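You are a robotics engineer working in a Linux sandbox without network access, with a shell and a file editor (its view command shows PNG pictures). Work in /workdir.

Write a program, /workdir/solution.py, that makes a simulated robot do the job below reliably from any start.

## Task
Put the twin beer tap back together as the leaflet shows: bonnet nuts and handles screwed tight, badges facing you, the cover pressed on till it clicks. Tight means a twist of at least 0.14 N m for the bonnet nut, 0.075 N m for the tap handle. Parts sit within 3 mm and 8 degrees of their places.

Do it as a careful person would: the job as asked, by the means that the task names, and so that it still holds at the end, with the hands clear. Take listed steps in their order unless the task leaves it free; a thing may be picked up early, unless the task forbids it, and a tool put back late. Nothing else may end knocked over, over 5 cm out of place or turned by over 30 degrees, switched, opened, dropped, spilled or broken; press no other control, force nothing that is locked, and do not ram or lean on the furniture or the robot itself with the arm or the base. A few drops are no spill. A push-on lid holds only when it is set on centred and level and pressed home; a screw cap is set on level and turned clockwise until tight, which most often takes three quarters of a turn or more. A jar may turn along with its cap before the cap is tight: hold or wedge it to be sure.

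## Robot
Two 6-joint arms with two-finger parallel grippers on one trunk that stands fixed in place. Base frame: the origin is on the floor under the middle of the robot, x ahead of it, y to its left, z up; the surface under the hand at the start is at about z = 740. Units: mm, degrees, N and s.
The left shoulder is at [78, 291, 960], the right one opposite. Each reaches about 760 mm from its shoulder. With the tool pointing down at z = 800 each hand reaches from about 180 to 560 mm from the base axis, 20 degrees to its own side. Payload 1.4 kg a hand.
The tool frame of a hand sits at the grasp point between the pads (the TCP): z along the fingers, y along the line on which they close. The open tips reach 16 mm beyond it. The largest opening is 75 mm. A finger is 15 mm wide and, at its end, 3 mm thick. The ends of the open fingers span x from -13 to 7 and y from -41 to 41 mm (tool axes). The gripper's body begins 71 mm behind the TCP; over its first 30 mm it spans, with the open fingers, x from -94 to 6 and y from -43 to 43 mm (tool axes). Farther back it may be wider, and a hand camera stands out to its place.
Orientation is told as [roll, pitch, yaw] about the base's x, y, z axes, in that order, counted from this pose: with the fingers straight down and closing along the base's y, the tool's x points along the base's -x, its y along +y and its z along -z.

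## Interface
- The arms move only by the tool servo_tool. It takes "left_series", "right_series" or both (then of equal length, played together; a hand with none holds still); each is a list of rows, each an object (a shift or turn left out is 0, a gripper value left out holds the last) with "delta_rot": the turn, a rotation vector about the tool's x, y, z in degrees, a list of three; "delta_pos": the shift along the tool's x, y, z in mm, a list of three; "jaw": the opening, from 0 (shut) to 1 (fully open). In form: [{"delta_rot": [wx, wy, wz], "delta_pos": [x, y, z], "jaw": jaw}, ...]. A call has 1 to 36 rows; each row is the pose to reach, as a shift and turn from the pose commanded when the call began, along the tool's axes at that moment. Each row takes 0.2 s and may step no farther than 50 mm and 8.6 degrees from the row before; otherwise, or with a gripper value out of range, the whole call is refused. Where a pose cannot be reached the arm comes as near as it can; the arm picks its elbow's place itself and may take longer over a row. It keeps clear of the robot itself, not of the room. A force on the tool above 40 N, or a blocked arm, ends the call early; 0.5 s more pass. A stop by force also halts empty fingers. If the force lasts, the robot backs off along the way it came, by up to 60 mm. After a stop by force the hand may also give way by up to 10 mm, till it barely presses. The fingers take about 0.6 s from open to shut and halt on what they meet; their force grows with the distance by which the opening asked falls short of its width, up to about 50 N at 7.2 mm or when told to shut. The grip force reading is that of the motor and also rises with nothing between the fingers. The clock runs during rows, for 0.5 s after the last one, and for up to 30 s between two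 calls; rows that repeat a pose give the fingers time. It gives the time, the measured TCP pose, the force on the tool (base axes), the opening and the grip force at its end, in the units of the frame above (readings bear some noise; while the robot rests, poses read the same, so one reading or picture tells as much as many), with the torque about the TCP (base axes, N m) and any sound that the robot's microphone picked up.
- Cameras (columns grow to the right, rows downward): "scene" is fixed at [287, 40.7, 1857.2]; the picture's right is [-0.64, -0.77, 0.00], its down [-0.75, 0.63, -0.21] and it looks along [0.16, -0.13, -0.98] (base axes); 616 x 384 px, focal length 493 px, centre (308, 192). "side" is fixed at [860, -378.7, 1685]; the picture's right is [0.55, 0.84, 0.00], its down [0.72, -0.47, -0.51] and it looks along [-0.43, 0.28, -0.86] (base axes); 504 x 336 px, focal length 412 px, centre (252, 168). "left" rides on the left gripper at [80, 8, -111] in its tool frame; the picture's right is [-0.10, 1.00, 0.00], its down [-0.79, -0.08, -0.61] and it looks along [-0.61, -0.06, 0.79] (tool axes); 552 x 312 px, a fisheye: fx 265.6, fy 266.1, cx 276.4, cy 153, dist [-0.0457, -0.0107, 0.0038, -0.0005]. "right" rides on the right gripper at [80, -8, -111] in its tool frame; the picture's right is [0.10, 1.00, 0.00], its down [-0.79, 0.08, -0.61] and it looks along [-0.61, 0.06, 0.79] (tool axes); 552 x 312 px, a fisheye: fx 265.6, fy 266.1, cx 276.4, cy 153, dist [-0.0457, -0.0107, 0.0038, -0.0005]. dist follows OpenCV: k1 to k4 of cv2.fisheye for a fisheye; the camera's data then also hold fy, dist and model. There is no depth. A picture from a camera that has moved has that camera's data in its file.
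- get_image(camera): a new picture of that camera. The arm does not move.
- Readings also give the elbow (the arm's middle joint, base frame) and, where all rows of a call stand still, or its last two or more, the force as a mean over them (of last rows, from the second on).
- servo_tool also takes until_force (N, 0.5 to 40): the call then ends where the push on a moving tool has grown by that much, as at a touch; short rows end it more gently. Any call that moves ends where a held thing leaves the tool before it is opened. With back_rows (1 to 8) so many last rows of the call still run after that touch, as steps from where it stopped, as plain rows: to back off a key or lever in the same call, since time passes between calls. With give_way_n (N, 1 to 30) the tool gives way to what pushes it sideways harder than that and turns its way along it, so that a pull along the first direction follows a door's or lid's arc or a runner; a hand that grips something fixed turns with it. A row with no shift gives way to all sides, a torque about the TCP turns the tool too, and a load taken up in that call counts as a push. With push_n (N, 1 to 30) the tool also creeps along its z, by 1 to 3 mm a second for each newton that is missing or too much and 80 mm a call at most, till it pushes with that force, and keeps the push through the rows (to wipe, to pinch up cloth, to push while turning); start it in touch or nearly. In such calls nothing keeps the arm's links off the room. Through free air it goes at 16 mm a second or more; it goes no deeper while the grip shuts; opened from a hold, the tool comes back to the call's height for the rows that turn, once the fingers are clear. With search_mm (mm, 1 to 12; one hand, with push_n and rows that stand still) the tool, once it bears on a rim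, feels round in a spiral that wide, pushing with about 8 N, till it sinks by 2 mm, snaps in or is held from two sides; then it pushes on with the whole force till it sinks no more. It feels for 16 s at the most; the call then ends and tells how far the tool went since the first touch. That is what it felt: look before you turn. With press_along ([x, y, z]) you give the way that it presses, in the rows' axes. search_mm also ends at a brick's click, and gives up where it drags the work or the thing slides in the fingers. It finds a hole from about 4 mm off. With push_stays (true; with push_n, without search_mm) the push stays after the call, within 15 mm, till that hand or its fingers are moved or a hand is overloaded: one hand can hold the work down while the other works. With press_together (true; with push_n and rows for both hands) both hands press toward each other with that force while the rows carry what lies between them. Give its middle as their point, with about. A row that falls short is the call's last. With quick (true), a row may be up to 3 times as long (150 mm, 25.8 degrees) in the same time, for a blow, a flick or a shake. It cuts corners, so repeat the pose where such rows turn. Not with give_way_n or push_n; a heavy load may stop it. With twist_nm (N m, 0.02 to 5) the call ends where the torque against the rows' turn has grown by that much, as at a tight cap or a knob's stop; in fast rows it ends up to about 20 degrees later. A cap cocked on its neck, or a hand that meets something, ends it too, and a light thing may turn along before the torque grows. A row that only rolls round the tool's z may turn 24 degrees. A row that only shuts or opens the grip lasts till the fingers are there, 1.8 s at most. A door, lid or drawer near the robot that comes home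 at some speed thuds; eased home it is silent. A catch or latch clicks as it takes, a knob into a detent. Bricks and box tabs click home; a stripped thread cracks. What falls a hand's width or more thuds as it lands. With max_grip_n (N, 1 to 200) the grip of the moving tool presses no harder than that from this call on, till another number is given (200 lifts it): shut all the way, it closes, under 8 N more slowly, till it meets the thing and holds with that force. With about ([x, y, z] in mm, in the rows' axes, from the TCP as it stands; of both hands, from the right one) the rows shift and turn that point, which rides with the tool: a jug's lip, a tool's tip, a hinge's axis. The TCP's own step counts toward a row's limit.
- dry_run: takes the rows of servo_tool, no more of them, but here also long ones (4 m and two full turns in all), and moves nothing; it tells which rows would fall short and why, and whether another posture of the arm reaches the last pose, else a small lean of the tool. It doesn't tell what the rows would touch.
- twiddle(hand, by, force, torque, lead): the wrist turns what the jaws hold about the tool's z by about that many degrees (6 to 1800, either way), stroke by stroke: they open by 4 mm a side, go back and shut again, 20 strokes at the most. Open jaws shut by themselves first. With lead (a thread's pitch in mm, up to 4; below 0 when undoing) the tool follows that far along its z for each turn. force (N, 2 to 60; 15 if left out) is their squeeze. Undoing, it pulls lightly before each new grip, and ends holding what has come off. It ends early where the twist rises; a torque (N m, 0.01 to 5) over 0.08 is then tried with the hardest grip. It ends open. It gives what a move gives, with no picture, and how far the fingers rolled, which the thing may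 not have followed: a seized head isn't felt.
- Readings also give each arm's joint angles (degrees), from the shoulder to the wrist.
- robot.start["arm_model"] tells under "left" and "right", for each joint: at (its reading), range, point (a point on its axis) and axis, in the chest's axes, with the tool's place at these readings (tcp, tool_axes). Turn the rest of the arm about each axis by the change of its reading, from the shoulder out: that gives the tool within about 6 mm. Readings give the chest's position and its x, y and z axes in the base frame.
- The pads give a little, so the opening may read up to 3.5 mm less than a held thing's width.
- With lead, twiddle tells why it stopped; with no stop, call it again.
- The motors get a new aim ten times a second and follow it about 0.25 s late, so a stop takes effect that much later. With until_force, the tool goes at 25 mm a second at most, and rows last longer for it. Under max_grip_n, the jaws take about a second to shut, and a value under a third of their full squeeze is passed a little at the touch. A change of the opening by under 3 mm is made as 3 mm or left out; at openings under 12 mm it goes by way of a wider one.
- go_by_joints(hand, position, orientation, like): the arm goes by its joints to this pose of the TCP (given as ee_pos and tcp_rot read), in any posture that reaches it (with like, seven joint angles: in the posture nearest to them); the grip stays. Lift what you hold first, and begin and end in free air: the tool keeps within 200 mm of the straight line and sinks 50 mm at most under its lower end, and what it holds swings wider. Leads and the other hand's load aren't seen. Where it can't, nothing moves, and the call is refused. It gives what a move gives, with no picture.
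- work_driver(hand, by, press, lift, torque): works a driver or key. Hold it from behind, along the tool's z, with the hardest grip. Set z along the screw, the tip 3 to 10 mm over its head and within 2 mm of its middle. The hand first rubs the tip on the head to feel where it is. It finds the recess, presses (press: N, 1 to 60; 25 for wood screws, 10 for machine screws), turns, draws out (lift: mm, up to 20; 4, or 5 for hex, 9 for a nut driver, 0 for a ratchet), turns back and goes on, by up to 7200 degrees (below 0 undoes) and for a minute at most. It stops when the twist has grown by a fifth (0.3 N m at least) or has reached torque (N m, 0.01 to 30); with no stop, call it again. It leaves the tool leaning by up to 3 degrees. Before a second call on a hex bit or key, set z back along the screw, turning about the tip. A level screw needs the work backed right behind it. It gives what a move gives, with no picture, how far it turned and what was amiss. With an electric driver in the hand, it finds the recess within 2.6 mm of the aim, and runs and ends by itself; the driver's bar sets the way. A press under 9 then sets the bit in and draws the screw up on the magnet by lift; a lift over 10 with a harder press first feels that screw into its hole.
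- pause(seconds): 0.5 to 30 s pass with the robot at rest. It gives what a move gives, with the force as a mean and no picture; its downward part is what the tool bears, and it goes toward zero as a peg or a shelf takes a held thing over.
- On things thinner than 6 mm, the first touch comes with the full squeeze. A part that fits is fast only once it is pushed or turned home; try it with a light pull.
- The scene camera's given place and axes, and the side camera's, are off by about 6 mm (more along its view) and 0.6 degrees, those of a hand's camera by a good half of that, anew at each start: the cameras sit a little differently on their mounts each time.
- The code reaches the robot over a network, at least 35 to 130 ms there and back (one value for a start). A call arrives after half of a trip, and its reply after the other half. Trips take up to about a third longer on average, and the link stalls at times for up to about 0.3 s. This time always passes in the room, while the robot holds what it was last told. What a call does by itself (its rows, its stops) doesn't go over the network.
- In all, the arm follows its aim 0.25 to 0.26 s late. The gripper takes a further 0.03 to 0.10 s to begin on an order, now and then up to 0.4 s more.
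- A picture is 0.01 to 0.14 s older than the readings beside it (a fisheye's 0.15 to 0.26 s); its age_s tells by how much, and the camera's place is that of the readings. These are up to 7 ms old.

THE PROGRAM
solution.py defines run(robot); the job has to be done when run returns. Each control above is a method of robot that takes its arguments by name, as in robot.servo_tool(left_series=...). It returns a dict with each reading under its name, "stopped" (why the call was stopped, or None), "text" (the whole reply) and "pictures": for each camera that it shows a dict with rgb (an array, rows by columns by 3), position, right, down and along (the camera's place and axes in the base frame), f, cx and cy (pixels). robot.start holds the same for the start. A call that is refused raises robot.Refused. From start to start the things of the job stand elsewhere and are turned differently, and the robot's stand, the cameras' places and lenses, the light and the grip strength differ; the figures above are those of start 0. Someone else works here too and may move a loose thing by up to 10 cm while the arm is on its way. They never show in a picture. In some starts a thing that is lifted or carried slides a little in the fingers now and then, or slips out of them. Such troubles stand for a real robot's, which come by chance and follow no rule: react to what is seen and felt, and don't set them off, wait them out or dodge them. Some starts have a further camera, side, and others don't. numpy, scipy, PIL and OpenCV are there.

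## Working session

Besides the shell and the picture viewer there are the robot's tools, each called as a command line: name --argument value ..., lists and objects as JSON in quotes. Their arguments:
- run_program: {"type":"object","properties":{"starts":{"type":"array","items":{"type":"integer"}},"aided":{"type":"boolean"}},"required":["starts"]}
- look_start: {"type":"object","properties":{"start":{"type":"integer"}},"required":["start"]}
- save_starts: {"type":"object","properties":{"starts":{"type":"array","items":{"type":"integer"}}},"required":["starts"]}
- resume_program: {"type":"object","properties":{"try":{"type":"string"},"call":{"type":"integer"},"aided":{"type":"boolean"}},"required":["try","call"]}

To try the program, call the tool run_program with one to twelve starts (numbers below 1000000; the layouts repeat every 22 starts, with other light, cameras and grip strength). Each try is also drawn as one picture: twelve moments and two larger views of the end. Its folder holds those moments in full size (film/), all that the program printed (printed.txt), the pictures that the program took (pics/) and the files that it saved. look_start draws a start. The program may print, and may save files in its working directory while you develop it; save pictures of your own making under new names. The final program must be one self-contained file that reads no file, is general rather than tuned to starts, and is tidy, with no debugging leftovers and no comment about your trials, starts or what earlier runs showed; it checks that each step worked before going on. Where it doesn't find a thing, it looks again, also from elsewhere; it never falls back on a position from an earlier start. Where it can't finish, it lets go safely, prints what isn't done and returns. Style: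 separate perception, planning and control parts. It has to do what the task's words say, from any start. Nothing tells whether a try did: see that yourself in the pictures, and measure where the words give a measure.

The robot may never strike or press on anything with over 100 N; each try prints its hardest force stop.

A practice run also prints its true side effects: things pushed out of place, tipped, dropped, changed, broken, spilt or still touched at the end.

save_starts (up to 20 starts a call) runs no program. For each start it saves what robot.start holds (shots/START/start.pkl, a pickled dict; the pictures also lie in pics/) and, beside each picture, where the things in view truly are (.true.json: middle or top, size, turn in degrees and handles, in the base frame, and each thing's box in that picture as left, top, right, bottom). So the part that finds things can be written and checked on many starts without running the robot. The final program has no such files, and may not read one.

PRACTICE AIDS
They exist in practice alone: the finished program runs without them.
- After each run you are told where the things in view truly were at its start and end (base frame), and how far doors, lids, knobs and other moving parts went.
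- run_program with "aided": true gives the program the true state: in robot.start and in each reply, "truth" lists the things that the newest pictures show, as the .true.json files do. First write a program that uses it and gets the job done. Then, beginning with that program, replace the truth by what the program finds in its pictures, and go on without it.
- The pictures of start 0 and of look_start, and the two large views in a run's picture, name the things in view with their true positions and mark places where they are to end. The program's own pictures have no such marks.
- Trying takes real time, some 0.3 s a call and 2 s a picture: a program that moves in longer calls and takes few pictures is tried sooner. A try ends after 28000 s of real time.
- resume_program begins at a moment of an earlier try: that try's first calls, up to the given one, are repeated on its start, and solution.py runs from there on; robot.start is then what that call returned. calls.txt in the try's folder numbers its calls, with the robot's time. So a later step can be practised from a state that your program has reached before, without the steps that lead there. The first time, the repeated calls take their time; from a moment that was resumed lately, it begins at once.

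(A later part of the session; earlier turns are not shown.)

```bash
cd /workdir; cat src/r_carry.py
```

```text
# ----------------------------------------------------------------------------
# Control: taking a part, carrying it and setting it in place
# ----------------------------------------------------------------------------

DRAG_PUSH = 5.0


class Carry:
    """One part on its way, from the grasp to the release. Heights are those of its foot over its place."""

    FEELING = [(0, 0), (0, 0), (-1.2, 0), (1.2, 0), (0, 1), (0, -1), (-2.4, 0), (2.4, 0), (-1.2, -1), (1.2, 1),
               (-1.2, 1), (1.2, -1), (-3.6, 0), (3.6, 0)]
    ASTRAY = 9.0  # A part this far off its line is beside its place, and is not pushed on.

    def __init__(self, cell, part, route, fussy):
        self.cell, self.survey, self.arm = cell, cell.survey, cell.arms[route.pick.side]
        self.least_fit = 0.46 if fussy and part.kind is not LEVER else 0.4
        self.part, self.kind, self.pick, self.place = part, part.kind, route.pick, route.place
        self.drift = np.zeros(3)
        self.taken = self.at_seat = False
        self.aim_at("tap", self.place)

    def aim_at(self, base, place):
        """Makes the part's place that of this Hold, to be found by way of the thing `base`."""
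        self.base, self.place = base, place
        self.target = self.survey.pose(base).inv @ place.tool @ place.grasp.pose.inv

    @property
    def pose(self):
        return self.survey.pose("part")

    @property
    def holding(self):
        return self.survey.holder is not None and self.arm.width > self.pick.grasp.width - 4.5

    def look(self, fresh=False, carried=False, unseen=0.0):
        """Takes a picture and fits the part and the fixed things to it; gives the part's fit, or `unseen`."""
        survey, picture, clutter = self.survey, self.cell.picture(self.arm.side), self.cell.clutter(self.part)
        if not survey.holder:
            fits = survey.improve(picture, survey.known + ["part"], clutter)
        elif self.holding:
            fits = {"part": survey.check_hold(picture, fresh, carried), **survey.improve(picture, survey.known, clutter)}
        else:
            raise Trouble("the %s slipped out of the fingers" % self.kind.name)
        snap(picture, self.survey, fits, self.kind)  # DBG
        rep(self)  # DBG
        return fits.get("part", unseen)

    def approach(self, pictures):
        """Brings the open fingers round the part, checking on the way that it is still there."""
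        arm, survey, pick, part = self.arm, self.survey, self.pick, self.part
        frame = pick.tool @ pick.grasp.pose.inv
        if part.kind in LOOSE_KINDS:
            guesses = [(frame, [3, 3, 0.4, 1, 1, 6] if part.still else [3, 3, 2, 5, 5, 5])]
        else:
            guesses = [(frame @ Pose(R=ry(lean)), [2, 2, 0.5, 2, 2, 2]) for lean in RACK_LEANS[part.kind]]
        survey.follow(part.kind.shape, *guesses[0])
        survey.refind(guesses, pictures, self.cell.clutter(part))
        self.cell.park(self.cell.other(arm))
        arm.travel(arm.joints_for(pick.tool.shifted(pick.access)), self.cell.room(arm), pick.opening)
        for share in (1.0, 0.4):
            arm.move((self.pose @ pick.grasp.pose).shifted(share * pick.access), within=3)
            if self.look(unseen=1.0) < self.least_fit:
                raise Trouble("the %s is no longer where it was" % part.kind.name)
        tool = self.pose @ pick.grasp.pose
        arm.move(tool.shifted(0.1 * pick.access), within=1.0)
        arm.move(tool, within=1.2, step=3)
        return tool

    def drag(self, pictures):
        """Presses the shut fingertips on the part and draws it over the table; gives the place where it should be now."""
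        arm, tool, tip = self.arm, self.approach(pictures), SHUT_TIPS.mean(0)
        end = self.place.tool.shifted(tool.p - self.pick.tool.p)
        way = (tool.toward(end, share) for share in (0, *np.linspace(0, 1, 30), 1))
        line = [tool, *itertools.takewhile(arm.reaches, way)]
        arm.send([arm.aim_for(pose, -DRAG_PUSH * UP, pose(tip)) for pose in line])
        arm.withdraw(line[-1], self.place.access)
        self.survey.strained(arm.side, 1)
        self.part.match, shift = 0.5, line[-1](tip) - tool(tip)
        self.survey.jolt(np.concatenate([self.part.surface + share * shift for share in (0.5, 1)]))
        return self.pose.shifted(shift)

    def take(self, pictures):
        arm, survey, grasp, kind = self.arm, self.survey, self.pick.grasp, self.kind
        tool = self.approach(pictures)
        arm.grip(0)
        dbg("gripped", arm.width, grasp.width)  # DBG
        if not -3.0 < arm.width - grasp.width < 2.5:
            arm.grip(self.pick.opening)
            arm.withdraw(tool, self.pick.access)
            raise Trouble("the fingers missed the %s" % kind.name)
        self.cell.parts.remove(self.part)
        self.taken = True
        survey.hand_over(arm.side)
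        survey.loosen_grip([1, 3, 1, 5, 4, 4] if kind is BADGE else [0.5, 3, 0.5, 3, 1, 3])
        survey.observe(lambda x: nudged_pose(survey.part_pose, survey.state("part", x))(grasp.centred)[:, 1],
                       [0.3] * len(grasp.centred))
        heights = np.linspace(0, kind.height, 5)
        arm.load = placed(np.array([(0, 0, z, kind.radius + 1) for z in heights]), survey.held)
        for offset in self.pick.legs:
            arm.withdraw(tool, offset)
        if self.look(fresh=True, carried=True) < self.least_fit - 0.05:
            raise Trouble("the %s lies askew in the fingers" % kind.name)

    def tool_for(self, pose):
        """The pose of the tool that gives the held part this one, or, if the arm cannot do that, at least its foot."""
        held, planned = self.survey.held, self.place.tool.R
        wanted = swing(planned @ held.axis, pose.axis) @ planned if self.kind in LOOSE_KINDS else pose.R @ held.R.T
        for share in np.linspace(1, 0, 11):
            R = rotation(share * turn_of(wanted @ planned.T)) @ planned
            tool = Pose(pose.p - R @ held.p, R)
            if self.arm.reaches(tool):
                break
        return tool

    @property
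    def seat(self):
        return self.survey.pose(self.base) @ self.target

    @property
    def height(self):
        return self.pose.p[2] - self.seat.p[2]

    def station(self, height, ahead=0.0, tilt=0.0, across=0.0):
        """The part's pose near its place; `ahead` is away from the hand's camera, and a tilt lowers the near edge."""
        onward = unit((self.place.tool.axis - self.place.tool.R[:, 0]) * [1, 1, 0])
        sideways = cross(UP, onward)
        return self.seat.shifted(height * UP + ahead * onward + across * sideways).turned(rotation(-tilt * sideways))

    def bring(self):
        self.arm.travel(self.arm.joints_for(self.tool_for(self.station(self.place.rise))), self.cell.room(self.arm))
        self.look(carried=True)

    def hover(self, *station, within=1.2):
        """Holds the part at a station in free air, looking until the pictures agree."""
        self.drift = np.zeros(3)
        for _ in range(3):
            self.arm.move(self.tool_for(self.station(*station)))
            self.look()
            if norm((self.pose.p - self.station(*station).p) * [1, 1, 0.4]) < within:
                break

    def stroke(self, keys):
        """Runs through (rows, pose of the part, downward push) in one go, and looks where the part has got to."""
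        aims = [self.arm.aim]
        for rows, pose, push in keys:
            start, goal = aims[-1], self.arm.aim_for(self.tool_for(pose.shifted(-self.drift)), -push * UP, pose.p)
            aims += [start.toward(goal, (k + 1) / rows) for k in range(rows)]
        self.arm.send(aims[1:])
        self.survey.strained(self.arm.side, 2)
        self.look()

    def drag_in(self, edge, tilt, lead, across, sway=3.0, pull=4.0):
        """Sets the part down tilted and a little too far, and drags it back, swaying, till its low edge is caught."""
        self.hover(edge + 5, lead, tilt, across, within=2.0)
        keys = [(4, self.station(edge - 3, lead, tilt, across), 0.0)]
        for k, share in enumerate(np.minimum(np.arange(1, 9) / 6, 1)):
            keys.append((2, self.station(edge - 3 - share, lead - (lead + pull) * share, tilt, sway * (-1) ** k), 3 * share))
        for k, share in enumerate(np.linspace(1, 0, 7)):
            lean = tilt * max(0, 1.2 * share - 0.2)
            keys.append((2, self.station(edge - 4, -pull * share, lean, sway * share * (-1) ** k), 3.0))
        self.stroke(keys)

    def work_down(self, height, sway=2.0, rows=24, ahead=0.0, across=0.0):
        """Lowers the part to this height while circling, so that it finds its way past edges."""
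        start, keys = self.height, []
        for k in range(1, rows + 1):
            x, y, _ = circle(6)[k % 6] * sway * min(1.0, (rows - k) / 6)
            keys.append((1, self.station(start + (height - start) * min(1.0, 1.5 * k / rows), ahead + x, 0, across + y), 0.0))
        self.stroke(keys)

    def lift_to(self, height):
        self.arm.glide(self.tool_for(self.station(height)), step=3)
        self.survey.strained(self.arm.side, 1)

    def pass_edge(self, edge, ahead, across):
        """Tries to get the part's foot past an edge at this height; tells whether it did."""
        tilt = ENTRY_TILTS.get(self.kind)
        past = edge - (2.3 if tilt else 4.0)
        dbg("TRY edge", self.kind.name, ahead, across)  # DBG
        if tilt:
            self.drag_in(edge, tilt, (0.4 if self.kind is SEAT_RING else 1.5) + ahead, across)
        else:
            self.hover(edge + 3, ahead, 0, across, within=1.0)
            self.work_down(edge - 5.5, 1.5, 18, ahead, across)
        if self.height > past and (self.height < edge - 0.8 or self.kind is LEVER):
            self.work_down(max(edge - 8, -1), 1.5, 18)
        depth, aside = edge - self.height, norm(self.aside)
        fingers_on_rim = self.kind is SEAT_RING and depth > 0.8 and aside < (1.0 if depth > 1.2 else 0.6)
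        return fingers_on_rim or self.height < past and aside < self.ASTRAY

    @property
    def aside(self):
        """How far the part's foot is off the line on which it should come down."""
        return (self.pose.p - self.station(self.height).p) * [1, 1, 0]

    def lower(self, height, slack):
        """Works the part down till it is within `slack` of this height, making up for the arm's drifting off the line."""
        for deeper, sway in ((1, 2), (4, 3), (7, 3), (7, 4)):
            dbg("TRY lower", self.kind.name, height, deeper, self.drift)  # DBG
            self.work_down(height - deeper, sway)
            if self.height < height + slack or norm(self.aside) > self.ASTRAY:
                break
            self.drift = np.clip(self.drift + 0.8 * self.aside * (norm(self.aside) > 1.5), -6, 6)

    def insert(self):
        """Sets the part on its seat or on the start of its thread, feeling for the way ever farther from the likely one."""
        kind = self.kind
        edge, self.at_seat = ENTRY_HEIGHTS[kind] - SEAT_HEIGHTS[kind], True
        for ahead, across in self.FEELING[:8 if kind is SEAT_RING else None]:
            if kind is NUT:
                self.hover(edge - kind.height + 7, ahead, 0, across)
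                self.lower(edge - kind.height - 4, 3.0)
                entered = self.height < edge - kind.height - 1
            else:
                entered = self.pass_edge(edge, ahead, across)
            if entered:
                if kind is NUT:
                    self.hover(THREAD_LENGTH + 6)
                if kind not in (COVER, SEAT_RING):
                    goal = {NUT: THREAD_LENGTH - 2, HANDLE: THREAD_LENGTH, FRICTION_RING: 2.0}.get(kind, 0.0)
                    self.lower(goal, 3.0 if kind is NUT else 2.5)
                on_the_rim = kind is NUT and self.height > THREAD_LENGTH + 1.3 and norm(self.aside) > 3
                if self.height < (edge - 9 if kind is FRICTION_RING else TOO_HIGH[kind] + 2) and not on_the_rim:
                    return
            self.lift_to(edge + 8 - kind.height * (kind is NUT))
        raise Trouble("the %s does not go into its place" % kind.name)

    def set_down(self):
        """Lowers the part on to the table."""
        self.hover(6.0, within=2.5)
        self.arm.glide(self.tool_for(self.station(0.5)), step=3)

    def give_up(self, side):
        """Takes a part that is still held away from its place, and leaves it where it can be taken again."""
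        if self.holding and norm(self.aside) < 30:
            self.arm.withdraw(self.arm.pose, UP * max(0.0, self.place.rise - self.height))
        if self.holding:
            self.at_seat = False
            if self.kind in LOOSE_KINDS:
                self.lay_down()
            else:
                self.put_back(side)
            self.release()

    def put_back(self, side):
        """Sets a lever or a badge back into the rack on the board of this side."""
        rack, depth = self.cell.racked[self.kind, side], RACK_DEPTHS[self.kind]
        self.aim_at(side + " board", self.pick)
        self.target = min((racked(self.kind, side) @ turn for turn in symmetries_of(self.kind, False, 180)),
                          key=lambda pose: norm(pose.R - self.target.R))
        self.bring()
        for ahead, across in self.FEELING:
            if self.pass_edge(depth, ahead, across):
                self.lower(0.0, 2.5)
                break
            self.lift_to(depth + 8)
        self.cell.parts.append(rack)

    def lay_down(self):
        """Takes the part to a free spot on the table, or back, in the attitude in which it was found."""
        arm, held, room = self.arm, self.survey.held, self.cell.room(self.arm)
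        reach, options = Reach(self.survey, arm.side, room), [(6.0, self.pick.tool.shifted(2 * UP))]
        for spot, turn in itertools.product(free_spots(self.survey, room, self.kind, arm.side), range(0, 360, 20)):
            R = rz(turn) @ self.pick.tool.R
            lowest = (held(np.concatenate(self.kind.shape.hulls)) @ R.T)[:, 2].min()
            tool = Pose(spot + UP * max(2 - lowest, FINGER_TIP + 3), R)
            options.append((reach.along(tool, [45 * UP], arm.width + 12) + reach.posture(tool), tool))
        for cost, tool in sorted(options, key=first)[:8]:
            if cost < np.inf:
                with suppress(Trouble):
                    arm.travel(arm.joints_for(tool.shifted(45 * UP)), room)
                    arm.glide(tool, step=6)
                    break
            if not self.holding:
                break

    def release(self):
        """Opens the fingers and draws the hand away."""
        arm, tool = self.arm, self.arm.pose
        self.survey.hand_over(None)
        arm.grip(self.place.opening)
        arm.load = np.zeros((0, 4))
        upright_handle = self.kind is HANDLE and self.pose.axis[2] > 0.7
        arm.withdraw(tool, -50 * tool.axis if upright_handle else self.place.access)
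        self.survey.strained(arm.side, 1)
        self.survey.loosen("part", [1, 1, 1.5, 3, 3, 3])
```

```bash
cd /workdir; cat src/s_fasten.py src/t_job.py; sed -n 1,260p src/d_survey.py
```

```text
# ----------------------------------------------------------------------------
# Control: pressing and screwing
# ----------------------------------------------------------------------------

class Fastening:
    """A hand that comes from above to a part which already sits on the tap."""

    def __init__(self, cell, kind, side):
        self.cell, self.survey, self.kind, self.side = cell, cell.survey, kind, side
        self.arm = self.R = self.pinch = self.grip_height = self.sweep = None

    @property
    def seat(self):
        return self.survey.pose("tap") @ seat_of(self.kind, self.side)

    def tool(self, height, turn=0.0):
        """The tool's pose at a part that is this high over its seat."""
        return Pose(self.seat((0, 0, self.grip_height + height)), rz(turn) @ self.R) @ Pose(-self.pinch)

    def look(self):
        picture = self.cell.picture(self.arm.side)
        picture.fits = self.survey.improve(picture, self.survey.known + ["part"], self.cell.clutter())
        snap(picture, self.survey, picture.fits, self.kind)  # DBG
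        rep(self)  # DBG

    def look_again(self):
        """Looks at a part that may have sunk since the last look."""
        self.survey.loosen("part", [0.3, 0.3, 1.5, 1, 1, 1])
        self.look()

    def come(self, grip_height, pinch, opening, sweeps):
        """Chooses the hand, its pose and the width of its strokes, and brings it to just above the part."""
        cell, survey = self.cell, self.survey
        self.grip_height, self.pinch = grip_height, pinch
        room, place = cell.room_to_plan(), self.seat((0, 0, grip_height))
        options = [(cost + 0.4 * rank, tool, arm, sweep) for rank, sweep in enumerate(sweeps) for arm in cell.usable
                   for cost, tool in [Reach(survey, arm.side, room).from_above(place, pinch, opening, sweep)]]
        cost, tool, self.arm, self.sweep = min(options, key=first)
        dbg("from above", cost, self.arm.side, self.sweep, tool and angle(tool.axis, -UP))  # DBG
        if cost == np.inf:
            raise Hopeless("no hand can come to the %s from above" % self.kind.name)
        self.R = tool.R
        cell.park(cell.other(self.arm))
        cell.setbacks.append((self.arm.side, tool))
        room = Room(survey.solids() + cell.clutter() + self.kind.shape.at(survey.pose("part")), cell.other(self.arm).body())
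        self.arm.travel(self.arm.joints_for(self.tool(45, self.sweep / 2)), room, opening)
        for height in (40, 15):
            self.arm.move(self.tool(height, self.sweep / 2))
            self.look()

    def press(self):
        """Presses on the part with shut fingertips till it clicks. One that clicked as it was set on is pressed once."""
        self.come(self.kind.height, np.array([1.0, 0.0, FINGER_TIP]), 0, [0])
        arm = self.arm
        for spot in (np.zeros(3), *(9 * circle(3))):
            arm.move(self.tool(7).shifted(spot), within=1.2)
            arm.glide(self.tool(0).shifted(spot), step=2)
            top, clicks = self.seat((0, 0, self.grip_height)) + spot, arm.clicks
            for force in (4, 8, 12, 16, 20, 24, 28, 32):
                aim = arm.aim_for(self.tool(0).shifted(spot), -force * UP, top)
                if arm.send([arm.aim.toward(aim, share) for share in (0.4, 0.8, 1.0)]) or arm.clicks > clicks:
                    break
            arm.glide(self.tool(0).shifted(spot), step=6)
            arm.glide(self.tool(20).shifted(spot))
            self.survey.strained(arm.side, 1)
            if arm.clicks or self.cell.other(arm).clicks:
                return
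        self.look_again()
        if self.survey.pose("part").p[2] > self.seat.p[2]:
            raise Trouble("the %s did not click" % self.kind.name)

    def arc(self, start, end, height, sink=0.0):
        shares = np.linspace(0, 1, math.ceil(abs(end - start) / 7) + 1)
        return [self.arm.aim_for(self.tool(height - sink * share, start + share * (end - start))) for share in shares]

    @property
    def turn(self):
        """How far the tool stands turned from the middle of its stroke."""
        return turn_of(self.arm.pose.R @ self.R.T)[2]

    def screw(self):
        """Turns the part clockwise, stroke by stroke, till it resists with well over the twist that is asked."""
        grip_height, width, force = (21, 33.0, 30) if self.kind is NUT else (70, 22.5, 24)
        opening = width + 12
        self.come(grip_height, DEEP_PINCH, opening, (120, 90, 60, 36))
        arm, half = self.arm, self.sweep / 2
        turned, running, tight = 0.0, [], False
        arm.move(self.tool(THREAD_LENGTH, half), within=1.5)
        while not tight and turned < 2200:
            height = max(0.0, THREAD_LENGTH - THREAD_PITCH * turned / 360)
            arm.grip(0, force)
            if abs(arm.width - width) > 3:
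                break
            stopped = arm.send(self.arc(half, -half, height, 1.5), twist_nm=0.2)
            turned += half - self.turn
            usual = np.median(running) if len(running) > 2 else 0.08
            running.append(arm.torque[2])
            dbg("STROKE", turned, arm.torque[2], arm.width, bool(stopped))  # DBG
            if stopped or arm.torque[2] > usual + 0.12:
                checks = 1 if turned > 0.85 * 360 * THREAD_LENGTH / THREAD_PITCH else 2
                tight = all(self.resists(height, opening, force, usual + 0.15) for _ in range(checks))
            self.go_back(half, height, opening)
            if len(running) % 3 == 0:
                self.look_again()
        arm.withdraw(self.tool(0, half), 45 * UP)
        if not tight:
            raise Trouble("the %s did not come tight" % self.kind.name)

    def go_back(self, end, height, opening):
        start = self.turn
        self.arm.grip(opening)
        self.arm.send(self.arc(start, end, height))

    def resists(self, height, opening, force, torque):
        """Takes a new grip and turns in short steps; tells whether the part held against this torque."""
        arm, half = self.arm, self.sweep / 2
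        self.go_back(half, height, opening)
        arm.grip(0, force)
        felt = []
        for start in np.arange(half, max(-half, half - 54), -9.0):
            arm.send(self.arc(start, start - 9, height))
            felt.append(arm.torque[2])
            if len(felt) > 2 and min(felt[-2:]) > torque:
                break
        dbg("RESISTS", np.array(felt), torque)  # DBG
        if max(felt) > torque and self.kind is HANDLE:
            arm.send(self.arc(self.turn, self.turn + LEVER_PLAY, height))
        return max(felt) > torque


# ----------------------------------------------------------------------------
# The job
# ----------------------------------------------------------------------------

STEPS = [(COVER, "left")] + [(kind, side) for kind in (SEAT_RING, LEVER, FRICTION_RING, NUT, HANDLE, BADGE) for side in SIDES]


class Job:
    """Works through the leaflet's steps."""

    SEATED_FIT = {COVER: 0.52, SEAT_RING: 0.54, LEVER: 0.44, FRICTION_RING: 0.56, NUT: 0.44, HANDLE: 0.56, BADGE: 0.56}
    RING_HIDDEN = 0.3  # Less red than this shows at the friction ring's place once the nut is over it.

    def __init__(self, cell):
        self.cell, self.survey = cell, cell.survey
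        self.steps, self.carry, self.lost_at, self.askew = list(STEPS), None, None, None

    def routes(self, part, side):
        return Routes(self.survey, [arm.side for arm in self.cell.usable], self.cell.room_to_plan(part), part, side)

    def follow(self, part, pictures, route, fussy):
        """Moves a part along its route."""
        cell = self.cell
        dbg("Route", part.kind.name[:4], route.purpose, route.cost, (route.pick.side, round(angle(route.pick.tool.axis, -UP)), round(angle(route.place.tool.axis, -UP))), self.survey.pose("tap").inv(part.middle).round(), round(part.tilt))  # DBG
        self.carry = carry = Carry(cell, part, route, fussy)
        if route.purpose == "drag":
            end = carry.drag(pictures)
            cell.parts.append(Part(part.kind, end, 0.7))
            cell.setbacks.append((None, end))
            self.lost_at = (part.pose.p + end.p) / 2
            return
        carry.take(pictures)
        carry.bring()
        if route.purpose == "rest":
            carry.set_down()
            carry.release()
            cell.parts.append(Part(part.kind, carry.pose))
            return
        try:
            carry.insert()
        except Trouble:
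            if carry.holding:
                raise
        carry.release()

    def make_room(self, points, wanted=None):
        """Moves a loose part that lies close to these points on to a free spot; tells whether there was one to move."""
        gaps = [(Solids(part.solids()).distance(points).min(), part) for part in self.cell.parts
                if part is not wanted and part.kind in LOOSE_KINDS and part.match > 0.55]
        for gap, guess in sorted(gaps, key=first):
            part, pictures = self.cell.inspect(guess) if gap < 22 else (None, [])
            route = self.routes(part, "left").aside() if part else Route()
            if route.cost < np.inf:
                self.follow(part, pictures, route, False)
                return True
        return False

    def move_part(self, kind, side, may_rest, fussy):
        """Moves a part on to its seat, or else prepares for that by one move; tells whether it is on its seat."""
        cell, wanted = self.cell, sum(other is kind for other, _ in self.steps)
        self.carry = None
        try:
            part, pictures = (self.askew, []) if self.askew else cell.find(kind, side, wanted, self.lost_at)
        except Hopeless:
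            if self.lost_at is not None and self.make_room(self.lost_at + 15 * circle(6)):
                return False
            raise
        self.lost_at = self.askew = None
        route = self.routes(part, side).best(may_rest)
        if (route.cost == np.inf or route.purpose == "drag" or cell.mishaps_at(part)) and self.make_room(part.surface, part):
            return False
        if route.cost == np.inf:
            dbg("Route", kind.name[:4], "inf", self.survey.pose("tap").inv(part.middle).round(), round(part.tilt))  # DBG
            cell.awkward.append(part.middle)
            cell.setbacks.append((None, part.pose))
            raise Trouble("no hand can take the %s from where it lies" % kind.name)
        self.follow(part, pictures, route, fussy)
        return route.purpose == "fit"

    def sits_askew(self, kind, side, fussy):
        pose, seat = self.survey.pose("part"), self.survey.pose("tap") @ seat_of(kind, side)
        most_tilt = 15 if kind is LEVER else 7 if kind is BADGE and fussy else 9
        return pose.p[2] - seat.p[2] > TOO_HIGH[kind] or angle(pose.axis, UP) > most_tilt

    def check_seat(self, kind, side, fussy):
        """Makes sure that the part which was let go sits on its seat, or on the start of its thread."""
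        cell, survey, least = self.cell, self.survey, self.SEATED_FIT[kind]
        fit = self.carry.look() if self.carry else 0.0
        if fit < least + 0.08 or kind in (NUT, BADGE) or self.sits_askew(kind, side, fussy):
            proper = (survey.pose("tap") @ seat_of(kind, side)).shifted(THREAD_LENGTH * UP * (kind in (NUT, HANDLE)))
            guesses = [(proper, [0.6, 0.6, 2, 3, 3, 3])]
            if norm((survey.pose("part").p - proper.p) * [1, 1, 0.4]) < 30:
                guesses.append((survey.pose("part"), [2, 2, 3, 6, 6, 6]))
            cell.parts.append(expected := Part(kind, guesses[-1][0]))
            try:
                pictures = cell.close_views(expected)
            finally:
                cell.parts.remove(expected)
            fit = survey.refind(guesses, pictures, cell.clutter()) if pictures else fit
            pictures and (snap(pictures[-1], survey, {"part": fit}, kind), rep(self.carry or expected, cell, proper))  # DBG
            if kind is NUT and pictures:
                ring = Part(FRICTION_RING, survey.pose("tap") @ seat_of(FRICTION_RING, side))
                dbg("RED", colour_share(ring, pictures))  # DBG
                least = 0.0 if colour_share(ring, pictures) < self.RING_HIDDEN else np.inf
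        if fit < least:
            raise Astray("the %s is not on its place" % kind.name)
        if fit >= self.SEATED_FIT[kind] and self.sits_askew(kind, side, fussy):
            self.askew = Part(kind, survey.pose("part"), guided=True)
            cell.parts.append(self.askew)
            raise Astray("the %s sits askew" % kind.name)

    def let_go(self, side):
        """After a mishap: sets down what is still held, frees the hands, and notes where to look for the part.

        Tells whether the part may have stayed on its seat.
        """
        carry, cell, on_seat = self.carry, self.cell, False
        if carry:
            cell.setbacks.append((carry.arm.side, (carry.place if carry.taken else carry.pick).tool))
            if not carry.taken:
                cell.awkward.append(carry.part.middle)
                carry.part.match = 0.5 if carry.kind in LOOSE_KINDS else 1.0
            with suppress(Trouble):
                carry.give_up(side)
            on_seat, self.lost_at = carry.at_seat, carry.pose.p
        self.carry = None
        self.survey.hand_over(None)
        for arm in cell.arms.values():
            arm.back_off()
        return on_seat

    def fasten(self, kind, side):
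        if kind is COVER:
            Fastening(self.cell, kind, side).press()
        elif kind in (NUT, HANDLE):
            Fastening(self.cell, kind, side).screw()

    def fit(self, kind, side):
        """Does one step of the leaflet, trying again after mishaps."""
        moves, mishaps, on_seat = 0, 0, False
        while moves + mishaps < 24:
            try:
                on_seat = on_seat or self.move_part(kind, side, moves <= mishaps // 3, mishaps < 4)
                if not on_seat:
                    moves += 1
                    continue
                self.check_seat(kind, side, mishaps < 2)
                self.carry = self.lost_at = None
                self.fasten(kind, side)
                self.survey.mount(kind, side)
                self.cell.setbacks.clear()
                return
            except Trouble as trouble:
                dbg("TROUBLE", kind.name, side, trouble)  # DBG
                mishaps += 1
                on_seat = (self.let_go(side) or on_seat) and not isinstance(trouble, Astray)
                if isinstance(trouble, Astray) and self.lost_at is None:
                    self.lost_at = self.survey.pose("part").p
                if isinstance(trouble, Hopeless):
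                    raise
        raise Trouble("the %s could not be brought to its place" % kind.name)

    def work(self):
        while self.steps:
            dbg("STEP", self.steps[0][0].name, self.steps[0][1])  # DBG
            self.fit(*self.steps[0])
            del self.steps[0]
            checkpoint(self, len(self.steps))  # DBG


# ----------------------------------------------------------------------------
# Perception: the fixed things, and how far the arms' readings are off
# ----------------------------------------------------------------------------

def grid(xs, ys, z):
    return [(x, y, z) for x in xs for y in ys]


TAP_LOOK = [("brass", 1.0, grid((-8, 0, 8), (-8, 0, 8), BOSS_TOP)),
            ("grey", 1.0, grid((-12, 12), (-95, -70, -40, 40, 70, 95), 78) + grid((-45,), (-100, -35, 0, 35, 100), 6)),
            ("mat", -1.0, grid((-35, -55, -76, -95, -115), (-TAP_Y, TAP_Y), 72)),
            ("mat", 1.5, grid((-85, -115), (-110, -32, 0, 32, 110), 60) + grid((-100, -130), (-120, -20, 20, 120), 30)
             + grid((-30, 30), (-140, 140), 30))]
BOARD_LOOK = [("wood", 2.0, grid((-65, -30, 10, 65), (-105, -50, 0, 50, 105), BOARD_TOP)),
              ("wood", -1.0, grid((-87, 87), (-100, -35, 35, 100), 5) + grid((-60, 0, 60), (-127, 127), 5)),
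              ("mat", 1.0, grid((-87, 87), (-100, -35, 35, 100), 5) + grid((-60, 0, 60), (-127, 127), 5))]
LEAFLET_LOOK = [("paper", 2.0, [(x, y, 1.73 * x) for x in (6, 40, 90, 140) for y in (-198, -100, 0, 100, 198)]),
                ("mat", 1.0, grid((-14,), (-190, -100, 0, 100, 190), 0)),
                ("paper", -1.0, [(x, y, 1.73 * x) for x in (10, 50, 100) for y in (-226, 226)])]


def places_on_table(pictures, look, yaws, allowed=lambda places: places[:, 0] > 0):
    """Yields the places (x, y, yaw) at which a pattern of colours matches the pictures, with the match from -1 to 1.

    The likeliest place comes first.
    """
    layers = [[(2 * cv2.GaussianBlur(picture.colour(colour), (0, 0), 1.0) - 1) * picture.free
               for colour, _, _ in look] for picture in pictures]

    def match(tries):
        c, s = np.cos(np.radians(tries[:, 2:])), np.sin(np.radians(tries[:, 2:]))
        total = 0.0
        for k, (_, weight, points) in enumerate(look):
            x, y, z = np.array(points, float).T
            world = np.stack([tries[:, :1] + c * x - s * y, tries[:, 1:2] + s * x + c * y, 0 * c + z + TABLE], -1)
            pixels = [picture.pixels(world) for picture in pictures]
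            votes = sum(look_up(layer[k], uv) for layer, uv in zip(layers, pixels))
            seen = sum(look_up(picture.free, uv) for picture, uv in zip(pictures, pixels))
            total = total + weight * (votes / np.maximum(seen, 1)).mean(1)
        return np.where(allowed(tries * [1, 1, 0]), total / sum(abs(weight) for _, weight, _ in look), -1)

    places = np.array(grid(np.arange(150.0, 950, 16), np.arange(-800.0, 800, 16), 0))
    places = np.concatenate([places[allowed(places)] + [0, 0, yaw] for yaw in yaws])
    rough = np.concatenate([match(part) for part in np.array_split(places, len(yaws))])
    random = np.random.default_rng(0)
    while True:
        tries, scores = places, rough
        for spread in (8, 4, 2):
            best = tries[np.argsort(-scores)[:20]]
            tries = np.concatenate([best, best.repeat(40, 0) + random.normal(0, spread, (800, 3)) * [1, 1, 0.6]])
            scores = match(tries)
        place = tries[np.argmax(scores)]
        yield place, float(scores.max())
        rough[np.linalg.norm(places[:, :2] - place[:2], axis=1) < 70] = -1


def find_mount(shots, given):
    """The pose of a hand's camera in the frame of its fingers, from (picture, opening) pairs."""
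    outlines = [finger_outline(width) for _, width in shots]
    shifts = np.array([(x, y, z) for x in np.arange(-10.0, 11) for y in np.arange(-8.0, 9) for z in np.arange(-12.0, 13, 2)])
    scores = 0
    for (picture, _), (points, tangents) in zip(shots, outlines):
        outline = Outline(picture, points, tangents, given.inv, masked=False)
        strength = cv2.GaussianBlur(np.minimum(outline.profiles(60, 1.0)[1], 0.06), (5, 1), 1.2)
        across = np.einsum("ni,nij->jn", outline.normals, outline.jacobian[..., :3])
        index = np.clip(-shifts @ given.R @ across + 60.5, 0, 120).astype(int)
        scores = scores + strength[np.arange(len(strength)), index].sum(1)
    x, *_ = fit_edges(
        lambda x: [nudged_pose(given, x).inv] * len(shots),
        lambda x, poses: [Outline(shot[0], *edges, pose, masked=False)
                          for shot, edges, pose in zip(shots, outlines, poses)],
        np.zeros(6), information_of([3.5] * 3, [0.25] * 3), (2.5, 2, 1.5, 1, 0.8),
        start=np.r_[shifts[np.argmax(scores)], 0, 0, 0])
    return nudged_pose(given, x)


def share_of(support):
    return sum(found for found, _ in support) / (sum(whole for _, whole in support) + 1e-6)


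def shrunk(seen, size, middle):
    """The pose, in a camera's frame, at which a model looks like a thing that is `size` times as large."""
    return seen.shifted(seen(middle) * (1 / size - 1))


def slots(sizes):
    ends = np.cumsum(list(sizes.values()))
    return {name: np.arange(end - size, end) for (name, size), end in zip(sizes.items(), ends)}


class Survey:
    """One estimate, improved by every picture, of where things are and how the arms' readings err.

    An arm's errors are six lasting joint offsets, six that fade as the joint moves, a shift of the fingers,
    a shift and tilt of its base, and the sag of its wrist.
    One part at a time is followed, lying or in a hand.
    """

    ARM = [1.2, 1.2, 1.2, 1.8, 1.8, 2.5, 0.2, 0.15, 0.15, 0.25, 0.25, 0.25, 2, 1, 2, 8, 5, 3, 0.5, 0.8, 0.5]
    CAMERA, THING = [6, 6, 9, 0.6, 0.6, 0.6], [25, 25, 4]
    DEVIATIONS = {"left": ARM, "right": ARM, "scene": CAMERA, "side": CAMERA,
                  "tap": THING, "left board": THING, "right board": THING, "part": [5] * 6, "part size": [0.015]}
    SLOTS = slots({name: len(deviations) for name, deviations in DEVIATIONS.items()})
    FADING, SAG, WRIST_STOP = 12.0, 0.7, 86.5
    SLIDES = [([0.8, 0.3, 0.8, 1, 2, 1], 4.5, 0.0), ([3, 0.3, 3, 1, 8, 1], 2.0, 0.025), ([10, 1, 10, 3, 24, 3], 0.0, 0.08)]

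    def __init__(self):
        self.covariance = np.diag(np.concatenate(list(self.DEVIATIONS.values())) ** 2)
        self.x = np.zeros(len(self.covariance))
        self.shapes = {"tap": TAP, "left board": BOARDS["left"], "right board": BOARDS["right"]}
        self.mounts, self.joints, self.known, self.furniture = {}, {}, [], {}
        self.leaflet, self.bare, self.part_pose, self.holder = None, None, Pose(), None

    def state(self, name, x=None):
        return (self.x if x is None else x)[self.SLOTS[name]]

    def pose(self, name, x=None):
        state = self.state(name, x)
        if name == "part":
            return self.frame(self.holder, x) @ nudged_pose(self.part_pose, state)
        return on_table(*state)

    def frame(self, hand, x=None):
        return self.tool(hand, self.joints[hand], x) if hand else Pose()

    @property
    def held(self):
        """The pose of the followed part in the tool that holds it."""
        return nudged_pose(self.part_pose, self.state("part"))

    def _fade(self, side, shares, deviations):
        kept, play = np.ones(len(self.x)), self.SLOTS[side][6:12]
        kept[play] = shares
        self.x *= kept
        self.covariance *= np.outer(kept, kept)
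        self.covariance[play, play] += np.square(deviations) * (1 - kept[play] ** 2)

    def moved(self, side, joints):
        """Lets the passing part of the joint offsets fade with the way that each joint has gone."""
        self._fade(side, np.exp(-np.abs(joints - self.joints.get(side, joints)) / self.FADING), self.ARM[6:12])
        self.joints[side] = joints

    def strained(self, side, scale):
        """Allows for the arm's having bent under a load, or having sprung back if the scale is 1."""
        self._fade(side, 0.0, scale * np.array(self.ARM[6:12]))

    def _offsets(self, joints, error):
        offsets = error[:6] + error[6:12]
        offsets[3] += (self.SAG + error[20]) * math.sin(math.radians(joints[1:4].sum()))
        return offsets

    @staticmethod
    def _base(side, error):
        return Pose(error[15:18]).turned(rx(error[18]) @ ry(error[19]), shoulder(side))

    def tool(self, side, joints, x=None):
        """The true pose of a tool whose joints read like this."""
        error = self.state(side, x)
        return self._base(side, error) @ forward(joints + self._offsets(joints, error), side) @ Pose(error[12:15])

    def joints_for(self, side, pose):
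        """What the joints read when the tool truly has this pose."""
        error = self.state(side)
        joints = inverse(self._base(side, error).inv @ pose @ Pose(-error[12:15]), side)
        return joints - self._offsets(joints - self._offsets(joints, error), error)

    def joint_room(self, side, joints):
        """Degrees left to the nearest limit of the readings, or to the true stop of the wrist's pitch."""
        return min(joint_room(joints), self.WRIST_STOP - abs((joints + self._offsets(joints, self.state(side)))[3]))

    def camera(self, picture, x=None):
        if picture.name in SIDES:
            return self.tool(picture.name, picture.joints, x) @ self.mounts[picture.name]
        return nudged_pose(picture.given, self.state(picture.name, x))

    def place(self, picture):
        picture.camera = self.camera(picture)
        if picture.name in SIDES:
            picture.tool = picture.camera @ self.mounts[picture.name].inv

    def solids(self):
        found = [solid for name in self.known for solid in self.shapes[name].at(self.pose(name))]
        return found + [solid for solids in self.furniture.values() for solid in solids]

    def ground(self, points):
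        """The height of the table, a board or the tap's plate under these points."""
        heights = np.full(points.shape[:-1], TABLE)
        for name in self.known:
            corners, local = self.shapes[name].hulls[0], self.pose(name).inv(points)
            over = ((local > corners[0]) & (local < corners[-1]))[..., :2].all(-1)
            heights[over] = TABLE + corners[-1, 2]
        return heights

    def find_walls(self, pictures):
        """Takes whatever lies beyond the mat's left and right edges for walls."""
        tap, reaches = self.pose("tap"), np.arange(300.0, 1100, 10)
        for s in (1, -1):
            points = tap(np.array(grid(np.arange(-330.0, 200, 25), s * reaches, 0)).reshape(-1, len(reaches), 3))
            seen, green = (votes.sum(0) for votes in self._mat_votes(pictures, points))
            bare = (seen > 4) & (green < 0.3 * seen)
            edges = reaches[:-3][bare[:-3] & bare[1:-2] & bare[3:]]
            dbg("wall", s, edges[:1])  # DBG
            if len(edges):
                wall = Box((-900, s * (edges[0] - 20), 0), (900, s * (edges[0] + 500), 2000), None)
                self.furniture["wall %d" % s] = moved_solids(wall.solids, tap)

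    def find_bare_mat(self, pictures):
        """Notes the points near the robot round which the pictures show the mat."""
        xs, ys = np.arange(180.0, 600, 15), np.arange(-600.0, 600, 15)
        points = np.array(grid(xs, ys, TABLE)).reshape(len(xs), len(ys), 3)
        seen, green = self._mat_votes(pictures, points)
        self.bare = points[cv2.blur(np.float32(green > 0.5 * seen), (7, 7)) > 0.75]

    @staticmethod
    def _mat_votes(pictures, points):
        """In how many pictures each point is in view, and in how many it has the mat's colour."""
        seen = green = 0
        for picture in pictures:
            uv = picture.pixels(points)
            seen, green = seen + look_up(picture.free, uv), green + look_up(picture.free * picture.colour("mat"), uv)
        return seen, green

    def find_tap(self, pictures, fixed):
        """Looks for the tap by its colours; tells whether its edges then fit one of the fixed cameras' pictures."""
        for tap, match in itertools.islice(places_on_table(pictures, TAP_LOOK, np.arange(-90, 91, 10)), 4):
            dbg("tap", tap, match)  # DBG
            self.reset("tap", tap, [15, 15, 3])
            found = False
            for picture in fixed:
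                if match > 0.3 and self.align([picture], 0.55):
                    self.improve(picture)
                    found = True
            if found:
                return True
        self.known = []
        return False

    def find_leaflet(self, pictures):
        """Looks for the leaflet behind the tap; if it does not show, room is left for one."""
        tap, yaw = self.pose("tap"), self.state("tap")[2]
        place, match = next(places_on_table(pictures, LEAFLET_LOOK, yaw + np.arange(-30, 31, 10),
                                            lambda places: np.abs(tap.inv(places)[:, :2] - [200, 0]).max(1) < 180))
        edges = LEAFLET_FACE.edges(np.array([-500.0, 0, 500]))
        fitted, *_ = fit_edges(
            lambda x: [picture.camera.inv @ on_table(*x) for picture in pictures],
            lambda _, poses: [Outline(picture, *edges, seen) for picture, seen in zip(pictures, poses)],
            place, information_of([10, 10, 3]), (4, 3, 2, 1.5, 1))
        dbg("leaflet", place, match, fitted)  # DBG
        self.leaflet = (on_table(*fitted) if match > 0.3 else tap @ Pose(120 * EX))(LEAFLET)
        self.furniture["leaflet"] = [hull_planes(self.leaflet)]

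    def find_board(self, side, pictures):
        tap, yaw = self.pose("tap"), self.state("tap")[2]
        board, match = next(places_on_table(pictures, BOARD_LOOK, yaw + np.arange(-50, 51, 10),
                                            lambda places: tap.inv(places)[:, 1] * sign_of(side) > 100))
        dbg(side, "board", board, match)  # DBG
        if match > 0.25:
            self.reset(side + " board", board, [6, 6, 2.5])
```

```bash
cd /workdir; sed -n 260,408p src/d_survey.py; cat dev/t29.py; cat dev/t32.py; grep -n "class Solids" -A45 src/*.py | cut -d- -f2- | head -70
```

```text
            self.reset(side + " board", board, [6, 6, 2.5])

    def find_others(self, pictures):
        """Looks for the boards, the leaflet and the walls."""
        self.known = ["tap"]
        for side in SIDES:
            self.find_board(side, pictures)
        self.find_leaflet([picture for picture in pictures if picture.name not in SIDES])
        self.find_walls(pictures)
        self.find_bare_mat(pictures)

    def reset(self, name, state, deviations):
        slot = self.SLOTS[name]
        self.x[slot], self.covariance[slot], self.covariance[:, slot] = state, 0, 0
        self.loosen(name, deviations)
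        if name not in self.known + ["part", "part size"]:
            self.known.append(name)

    def loosen(self, name, deviations):
        """Allows for a thing having moved by about this much."""
        self.covariance[self.SLOTS[name], self.SLOTS[name]] += np.square(deviations)

    def jolt(self, points):
        """Allows for a board having been pushed, if it lies close to these points."""
        for name in self.known:
            if name != "tap" and self.shapes[name].body.distance(self.pose(name).inv(points)).min() < 25:
                self.loosen(name, [5, 5, 2])

    def loosen_grip(self, deviations, sinking=0.0):
        """Allows for the held part having shifted, turned about the pads, and sunk between them by about this much."""
        change = np.eye(6, 7)
        change[:3, 3:6] = np.cross(np.eye(3), np.radians(self.held.p - PADS)).T
        change[:3, 6] = UP @ self.frame(self.holder).R * [1, 0, 1]
        change *= [*deviations, sinking]
        self.covariance[np.ix_(self.SLOTS["part"], self.SLOTS["part"])] += change @ change.T

    def follow(self, shape, pose, deviations):
        """Begins to follow a part that lies at about this pose."""
        self.shapes["part"], self.part_pose, self.holder = shape, pose, None
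        self.reset("part", 0, deviations)
        self.reset("part size", 0, self.DEVIATIONS["part size"])

    def mount(self, kind, side):
        """Makes a part one with the tap."""
        self.shapes["tap"] = Shape(*self.shapes["tap"].pieces, Fixed(kind.shape, seat_of(kind, side)))

    def _slopes(self, measure):
        base = measure(self.x)
        return base, np.array([measure(self.x + 1e-3 * axis) - base for axis in np.eye(len(self.x))]).T * 1e3

    def hand_over(self, hand):
        """From now on the followed part rides with this hand, or stays where it is if that is None."""
        def relative(x):
            return self.frame(hand, x).inv @ self.pose("part", x)

        pose, change = relative(self.x), np.eye(len(self.x))
        change[self.SLOTS["part"]] = self._slopes(lambda x: twist_between(pose, relative(x)))[1]
        self.covariance = change @ self.covariance @ change.T
        self.part_pose, self.holder, self.x[self.SLOTS["part"]] = pose, hand, 0

    def observe(self, measure, deviations):
        """Takes in that measure(state) is zero, within these deviations."""
        miss, slopes = self._slopes(lambda x: np.atleast_1d(measure(x)))
        spread = slopes @ self.covariance @ slopes.T + np.diag(np.atleast_1d(deviations) ** 2.0)
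        gain = np.linalg.solve(spread, slopes @ self.covariance).T
        self.x, self.covariance = self.x - gain @ miss, self.covariance - gain @ spread @ gain.T

    def _problem(self, pictures, names, others=()):
        """The states that bear on these things in these pictures, and the functions that fit_edges needs."""
        owners = {picture.name for picture in pictures} | set(names) | ({self.holder, "part size"} if "part" in names else set())
        active = np.concatenate([slot for name, slot in self.SLOTS.items() if name in owners])
        fixed = self.solids() + list(others)
        part = self.shapes["part"].at(self.pose("part")) if "part" in names or self.holder else []
        hand = moved_solids(hand_solids(pictures[0].width), self.frame(self.holder)) if self.holder else []
        blockers = {name: Solids(fixed + (hand if name == "part" else part)) for name in names}

        def poses_of(values):
            x = self.x.copy()
            x[active] = values
            things = [self.pose(name, x) for name in names]
            sizes = [1 + self.state("part size", x)[0] * (name == "part") for name in names]
            return [shrunk(self.camera(picture, x).inv @ thing, size, self.shapes[name].middle)
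                    for picture in pictures for name, thing, size in zip(names, things, sizes)]

        def outlines_of(_, poses):
            found = []
            for (picture, name), seen in zip(itertools.product(pictures, names), poses):
                points, tangents = self.shapes[name].edges(seen, np.zeros(3))
                keep = ~blockers[name].hide(self.pose(name)(points), self.pose(name)(seen.inv.p), 1.0)
                found.append(Outline(picture, points[keep], tangents[keep], seen, masked=not (name == "part" and hand)))
            return found

        return active, (poses_of, outlines_of, self.x[active]), self.covariance[np.ix_(active, active)]

    def _update(self, active, values, information):
        before = self.covariance[np.ix_(active, active)]
        gain = np.linalg.solve(before, self.covariance[active]).T
        self.x = self.x + gain @ (values - self.x[active])
        self.covariance = self.covariance - gain @ (before - np.linalg.inv(information)) @ gain.T
        self.covariance = (self.covariance + self.covariance.T) / 2

    def align(self, pictures, least_fit):
        """Corrects the rough estimate by matching the tap in several pictures at once; tells whether it fitted."""
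        active, problem, covariance = self._problem(pictures, ["tap"])
        prior = np.linalg.inv(covariance)
        values, information, support = fit_edges(*problem, prior, (3.0, 2.0, 1.5, 1.2), search_edges(*problem, covariance))
        dbg("align", [p.name for p in pictures], np.round(support).tolist(), share_of(support))  # DBG
        if share_of(support) > least_fit:
            self._update(active, values, 0.98 * prior + 0.02 * information)
        return share_of(support) > least_fit

    def _fit(self, picture, names, others=()):
        """The states that bear on the picture, their best values and information, and each thing's support."""
        active, problem, covariance = self._problem([picture], names, others)
        doubt = edge_doubt(*problem, covariance)
        if doubt is None:
            return None, {}
        start = search_edges(*problem, covariance) if doubt > 3 else None
        values, information, support = fit_edges(*problem, np.linalg.inv(covariance), (3, 2, 1.4, 1, 0.8), start)
        dbg("improve", picture.name, "doubt %.1f" % doubt, list(names), np.round(support).tolist())  # DBG
        return (active, values, information), dict(zip(names, support))

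    def improve(self, picture, names=("tap",), others=()):
        """Fits these things to a picture, in which the solids `others` may hide them; gives each one's fit."""
        if picture.name in SIDES:
            self.moved(picture.name, picture.joints)
        estimate, support = self._fit(picture, names, others)
        fits = {name: found / whole for name, (found, whole) in support.items() if whole > 5}
        good = [name for name in names if fits.get(name, 1) >= 0.4]
        if len(good) < len(names):
            return {**fits, **(self.improve(picture, good, others) if good else {})}
        if estimate:
            self._update(*estimate)
            self.place(picture)
        return fits

    def refind(self, guesses, pictures, others):
        """Follows the part anew from that (pose, deviations) guess which comes to fit the pictures best; gives the fit."""
        before, outcomes = (self.x, self.covariance), []
        for rank, (pose, deviations) in enumerate(guesses):
            self.x, self.covariance = (values.copy() for values in before)
            self.follow(self.shapes["part"], pose, deviations)
            fits = [self.improve(picture, ["part"], others).get("part") for picture in pictures]
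            fit = np.mean([fit for fit in fits if fit is not None] or [0.0])
            outcomes.append((fit - 0.03 * rank, self.x, self.covariance, self.part_pose))
        len(outcomes) > 1 and dbg("refind", [round(float(o[0]), 2) for o in outcomes])  # DBG
        fit, self.x, self.covariance, self.part_pose = max(outcomes, key=first)
        return fit

# slide benchmark: t29.py old|new runs...
from lib import *
if sys.argv[1]=='old': exec(open('/tmp/d_survey_old.py').read())
VERB[0]=0
K=all_kinds();rng=np.random.default_rng(0);res={}
for run in sys.argv[2:]:
    N=snaps(run)
    for k in range(1,len(N)-1):
        a,b=N[k],N[k+1]
        if not(a['held'] and not N[k-1]['held'] and b['held']): continue
        p=unpack(b['pic']);side=b['held'];kind=K[b['kind']]
        for s,rot in ((0,0),(4,0),(10,0),(0,8)):
            S=Survey();S.mounts[side]=p.tool.inv@p.camera;S.joints[side]=p.joints
            true=S.mounts[side]@Pose(*b['seen']);up=UP@p.tool.R*[1,0,1]
            if kind in (COVER,SEAT_RING,FRICTION_RING) and s>4: continue
            S.follow(kind.shape,true.shifted(s*up).turned(ry(rot*rng.choice([-1,1])),PADS),[.3,.2,.3,.5,.7,.5]);S.holder=side
            S.x[S.SLOTS['part size']]=b['size']
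            for sd in SIDES: S.covariance[np.ix_(S.SLOTS[sd],S.SLOTS[sd])]*=1e-4
            S.place(p);S.check_hold(p,False,True)
            e=p.tool.R@(S.held.p-true.p);res.setdefault((kind.name[:6],s,rot),[]).append((norm(e[:2]),abs(e[2])))
for key in sorted(res):
    r=np.array(res[key]);print(key,len(r),'xy med %.1f p90 %.1f  z med %.1f p90 %.1f'%(np.median(r[:,0]),np.percentile(r[:,0],90),np.median(r[:,1]),np.percentile(r[:,1],90)),'bad',int((r[:,0]>2.5).sum()))
# fit of a seat ring on an EMPTY neck (pictures of the cover check), and on a filled one
from lib import *
VERB[0]=0
out=[]
for run in sys.argv[1:]:
    try: J=job_at(run+'/cp_12.pkl')
    except Exception as e: continue
    C=J.cell;S=C.survey
    N=[n for n in snaps(run) if n['kind']=='cover' and not n['held']][-2:]
    pics=[unpack(n['pic']) for n in N]
    for p in pics: S.moved(p.name,p.joints); S.place(p); S.improve(p,S.known,C.clutter())
    for p in pics: S.place(p)
    S.follow(SEAT_RING.shape,Pose(),[1]*6)
    for side in SIDES:
        for p in pics:
            seat=S.pose('tap')@seat_of(SEAT_RING,side)
            if look_up(p.free,p.pixels(seat(10*circle(8)+8*UP))).min()<1: continue
            b=S.x.copy(),S.covariance.copy()
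            f=S.refind([(seat,[0.6,0.6,2,3,3,3])],[p],C.clutter()); off=seat.inv(S.pose('part').p)
            S.x,S.covariance=b
            out.append((round(float(f),2),run[4:],round(norm(p.camera.p-seat.p)),off.round(1).tolist()))
out.sort(reverse=True); print(len(out),np.percentile([o[0] for o in out],[50,75,90,97])); [print(o) for o in out[:12]]
src/a_geometry.py:273:class Solids:
274-    """A set of convex solids, each given by its planes."""
275-
276-    def __init__(self, solids):
277-        self.list = list(solids)
278-        self.planes = np.concatenate(self.list or [np.array([[0, 0, 1, 1e6]])]).astype(np.float32)
279-        self.starts = np.cumsum([0] + [len(s) for s in self.list[:-1]])
280-
281-    def distance(self, points):
282-        """For each point, no more than its distance to the nearest solid; negative inside."""
283-        if len(points) > 4000:
284-            return np.concatenate([self.distance(part) for part in np.array_split(points, len(points) // 2000)])
285-        heights = self.planes[:, :3] @ np.asarray(points, np.float32).T + self.planes[:, 3:]
286-        return np.maximum.reduceat(heights, self.starts, axis=0).min(0)
287-
288-    def hide(self, points, eye, shrink=0.3):
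289-        """Which points cannot be seen from `eye`."""
290-        at_point = self.planes[:, :3] @ np.asarray(points, np.float32).T + self.planes[:, 3:] + shrink
291-        at_eye = (self.planes[:, :3] @ np.asarray(eye, np.float32) + self.planes[:, 3] + shrink)[:, None]
292-        crossing = at_point / (at_point - at_eye + 1e-9)
293-        enter = np.where(at_point > 0, np.where(at_eye > 0, 2.0, crossing), 0.0)
294-        leave = np.where(at_eye > 0, crossing, 1.0)
295-        enter = np.maximum.reduceat(enter, self.starts, axis=0)
296-        return (enter < np.minimum(np.minimum.reduceat(leave, self.starts, axis=0), 1.0)).any(0)
297-
298-
299-def moved_solids(solids, pose):
300-    moved = []
301-    for planes in solids:
302-        normals = planes[:, :3] @ pose.R.T
303-        moved.append(np.column_stack([normals, planes[:, 3] - normals @ pose.p]))
304-    return moved
305-
306-
307-class Fixed:
308-    """A shape as a piece of a larger one."""
309-
310-    def __init__(self, shape, pose):
311-        self.shape, self.pose = shape, pose
312-        self.hulls, self.solids = [pose(hull) for hull in shape.hulls], moved_solids(shape.solids, pose)
313-
314-    def edges(self, eye):
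315-        points, tangents = self.shape.edges(self.pose, eye)
316-        return self.pose(points), tangents @ self.pose.R.T
317-
318-
```

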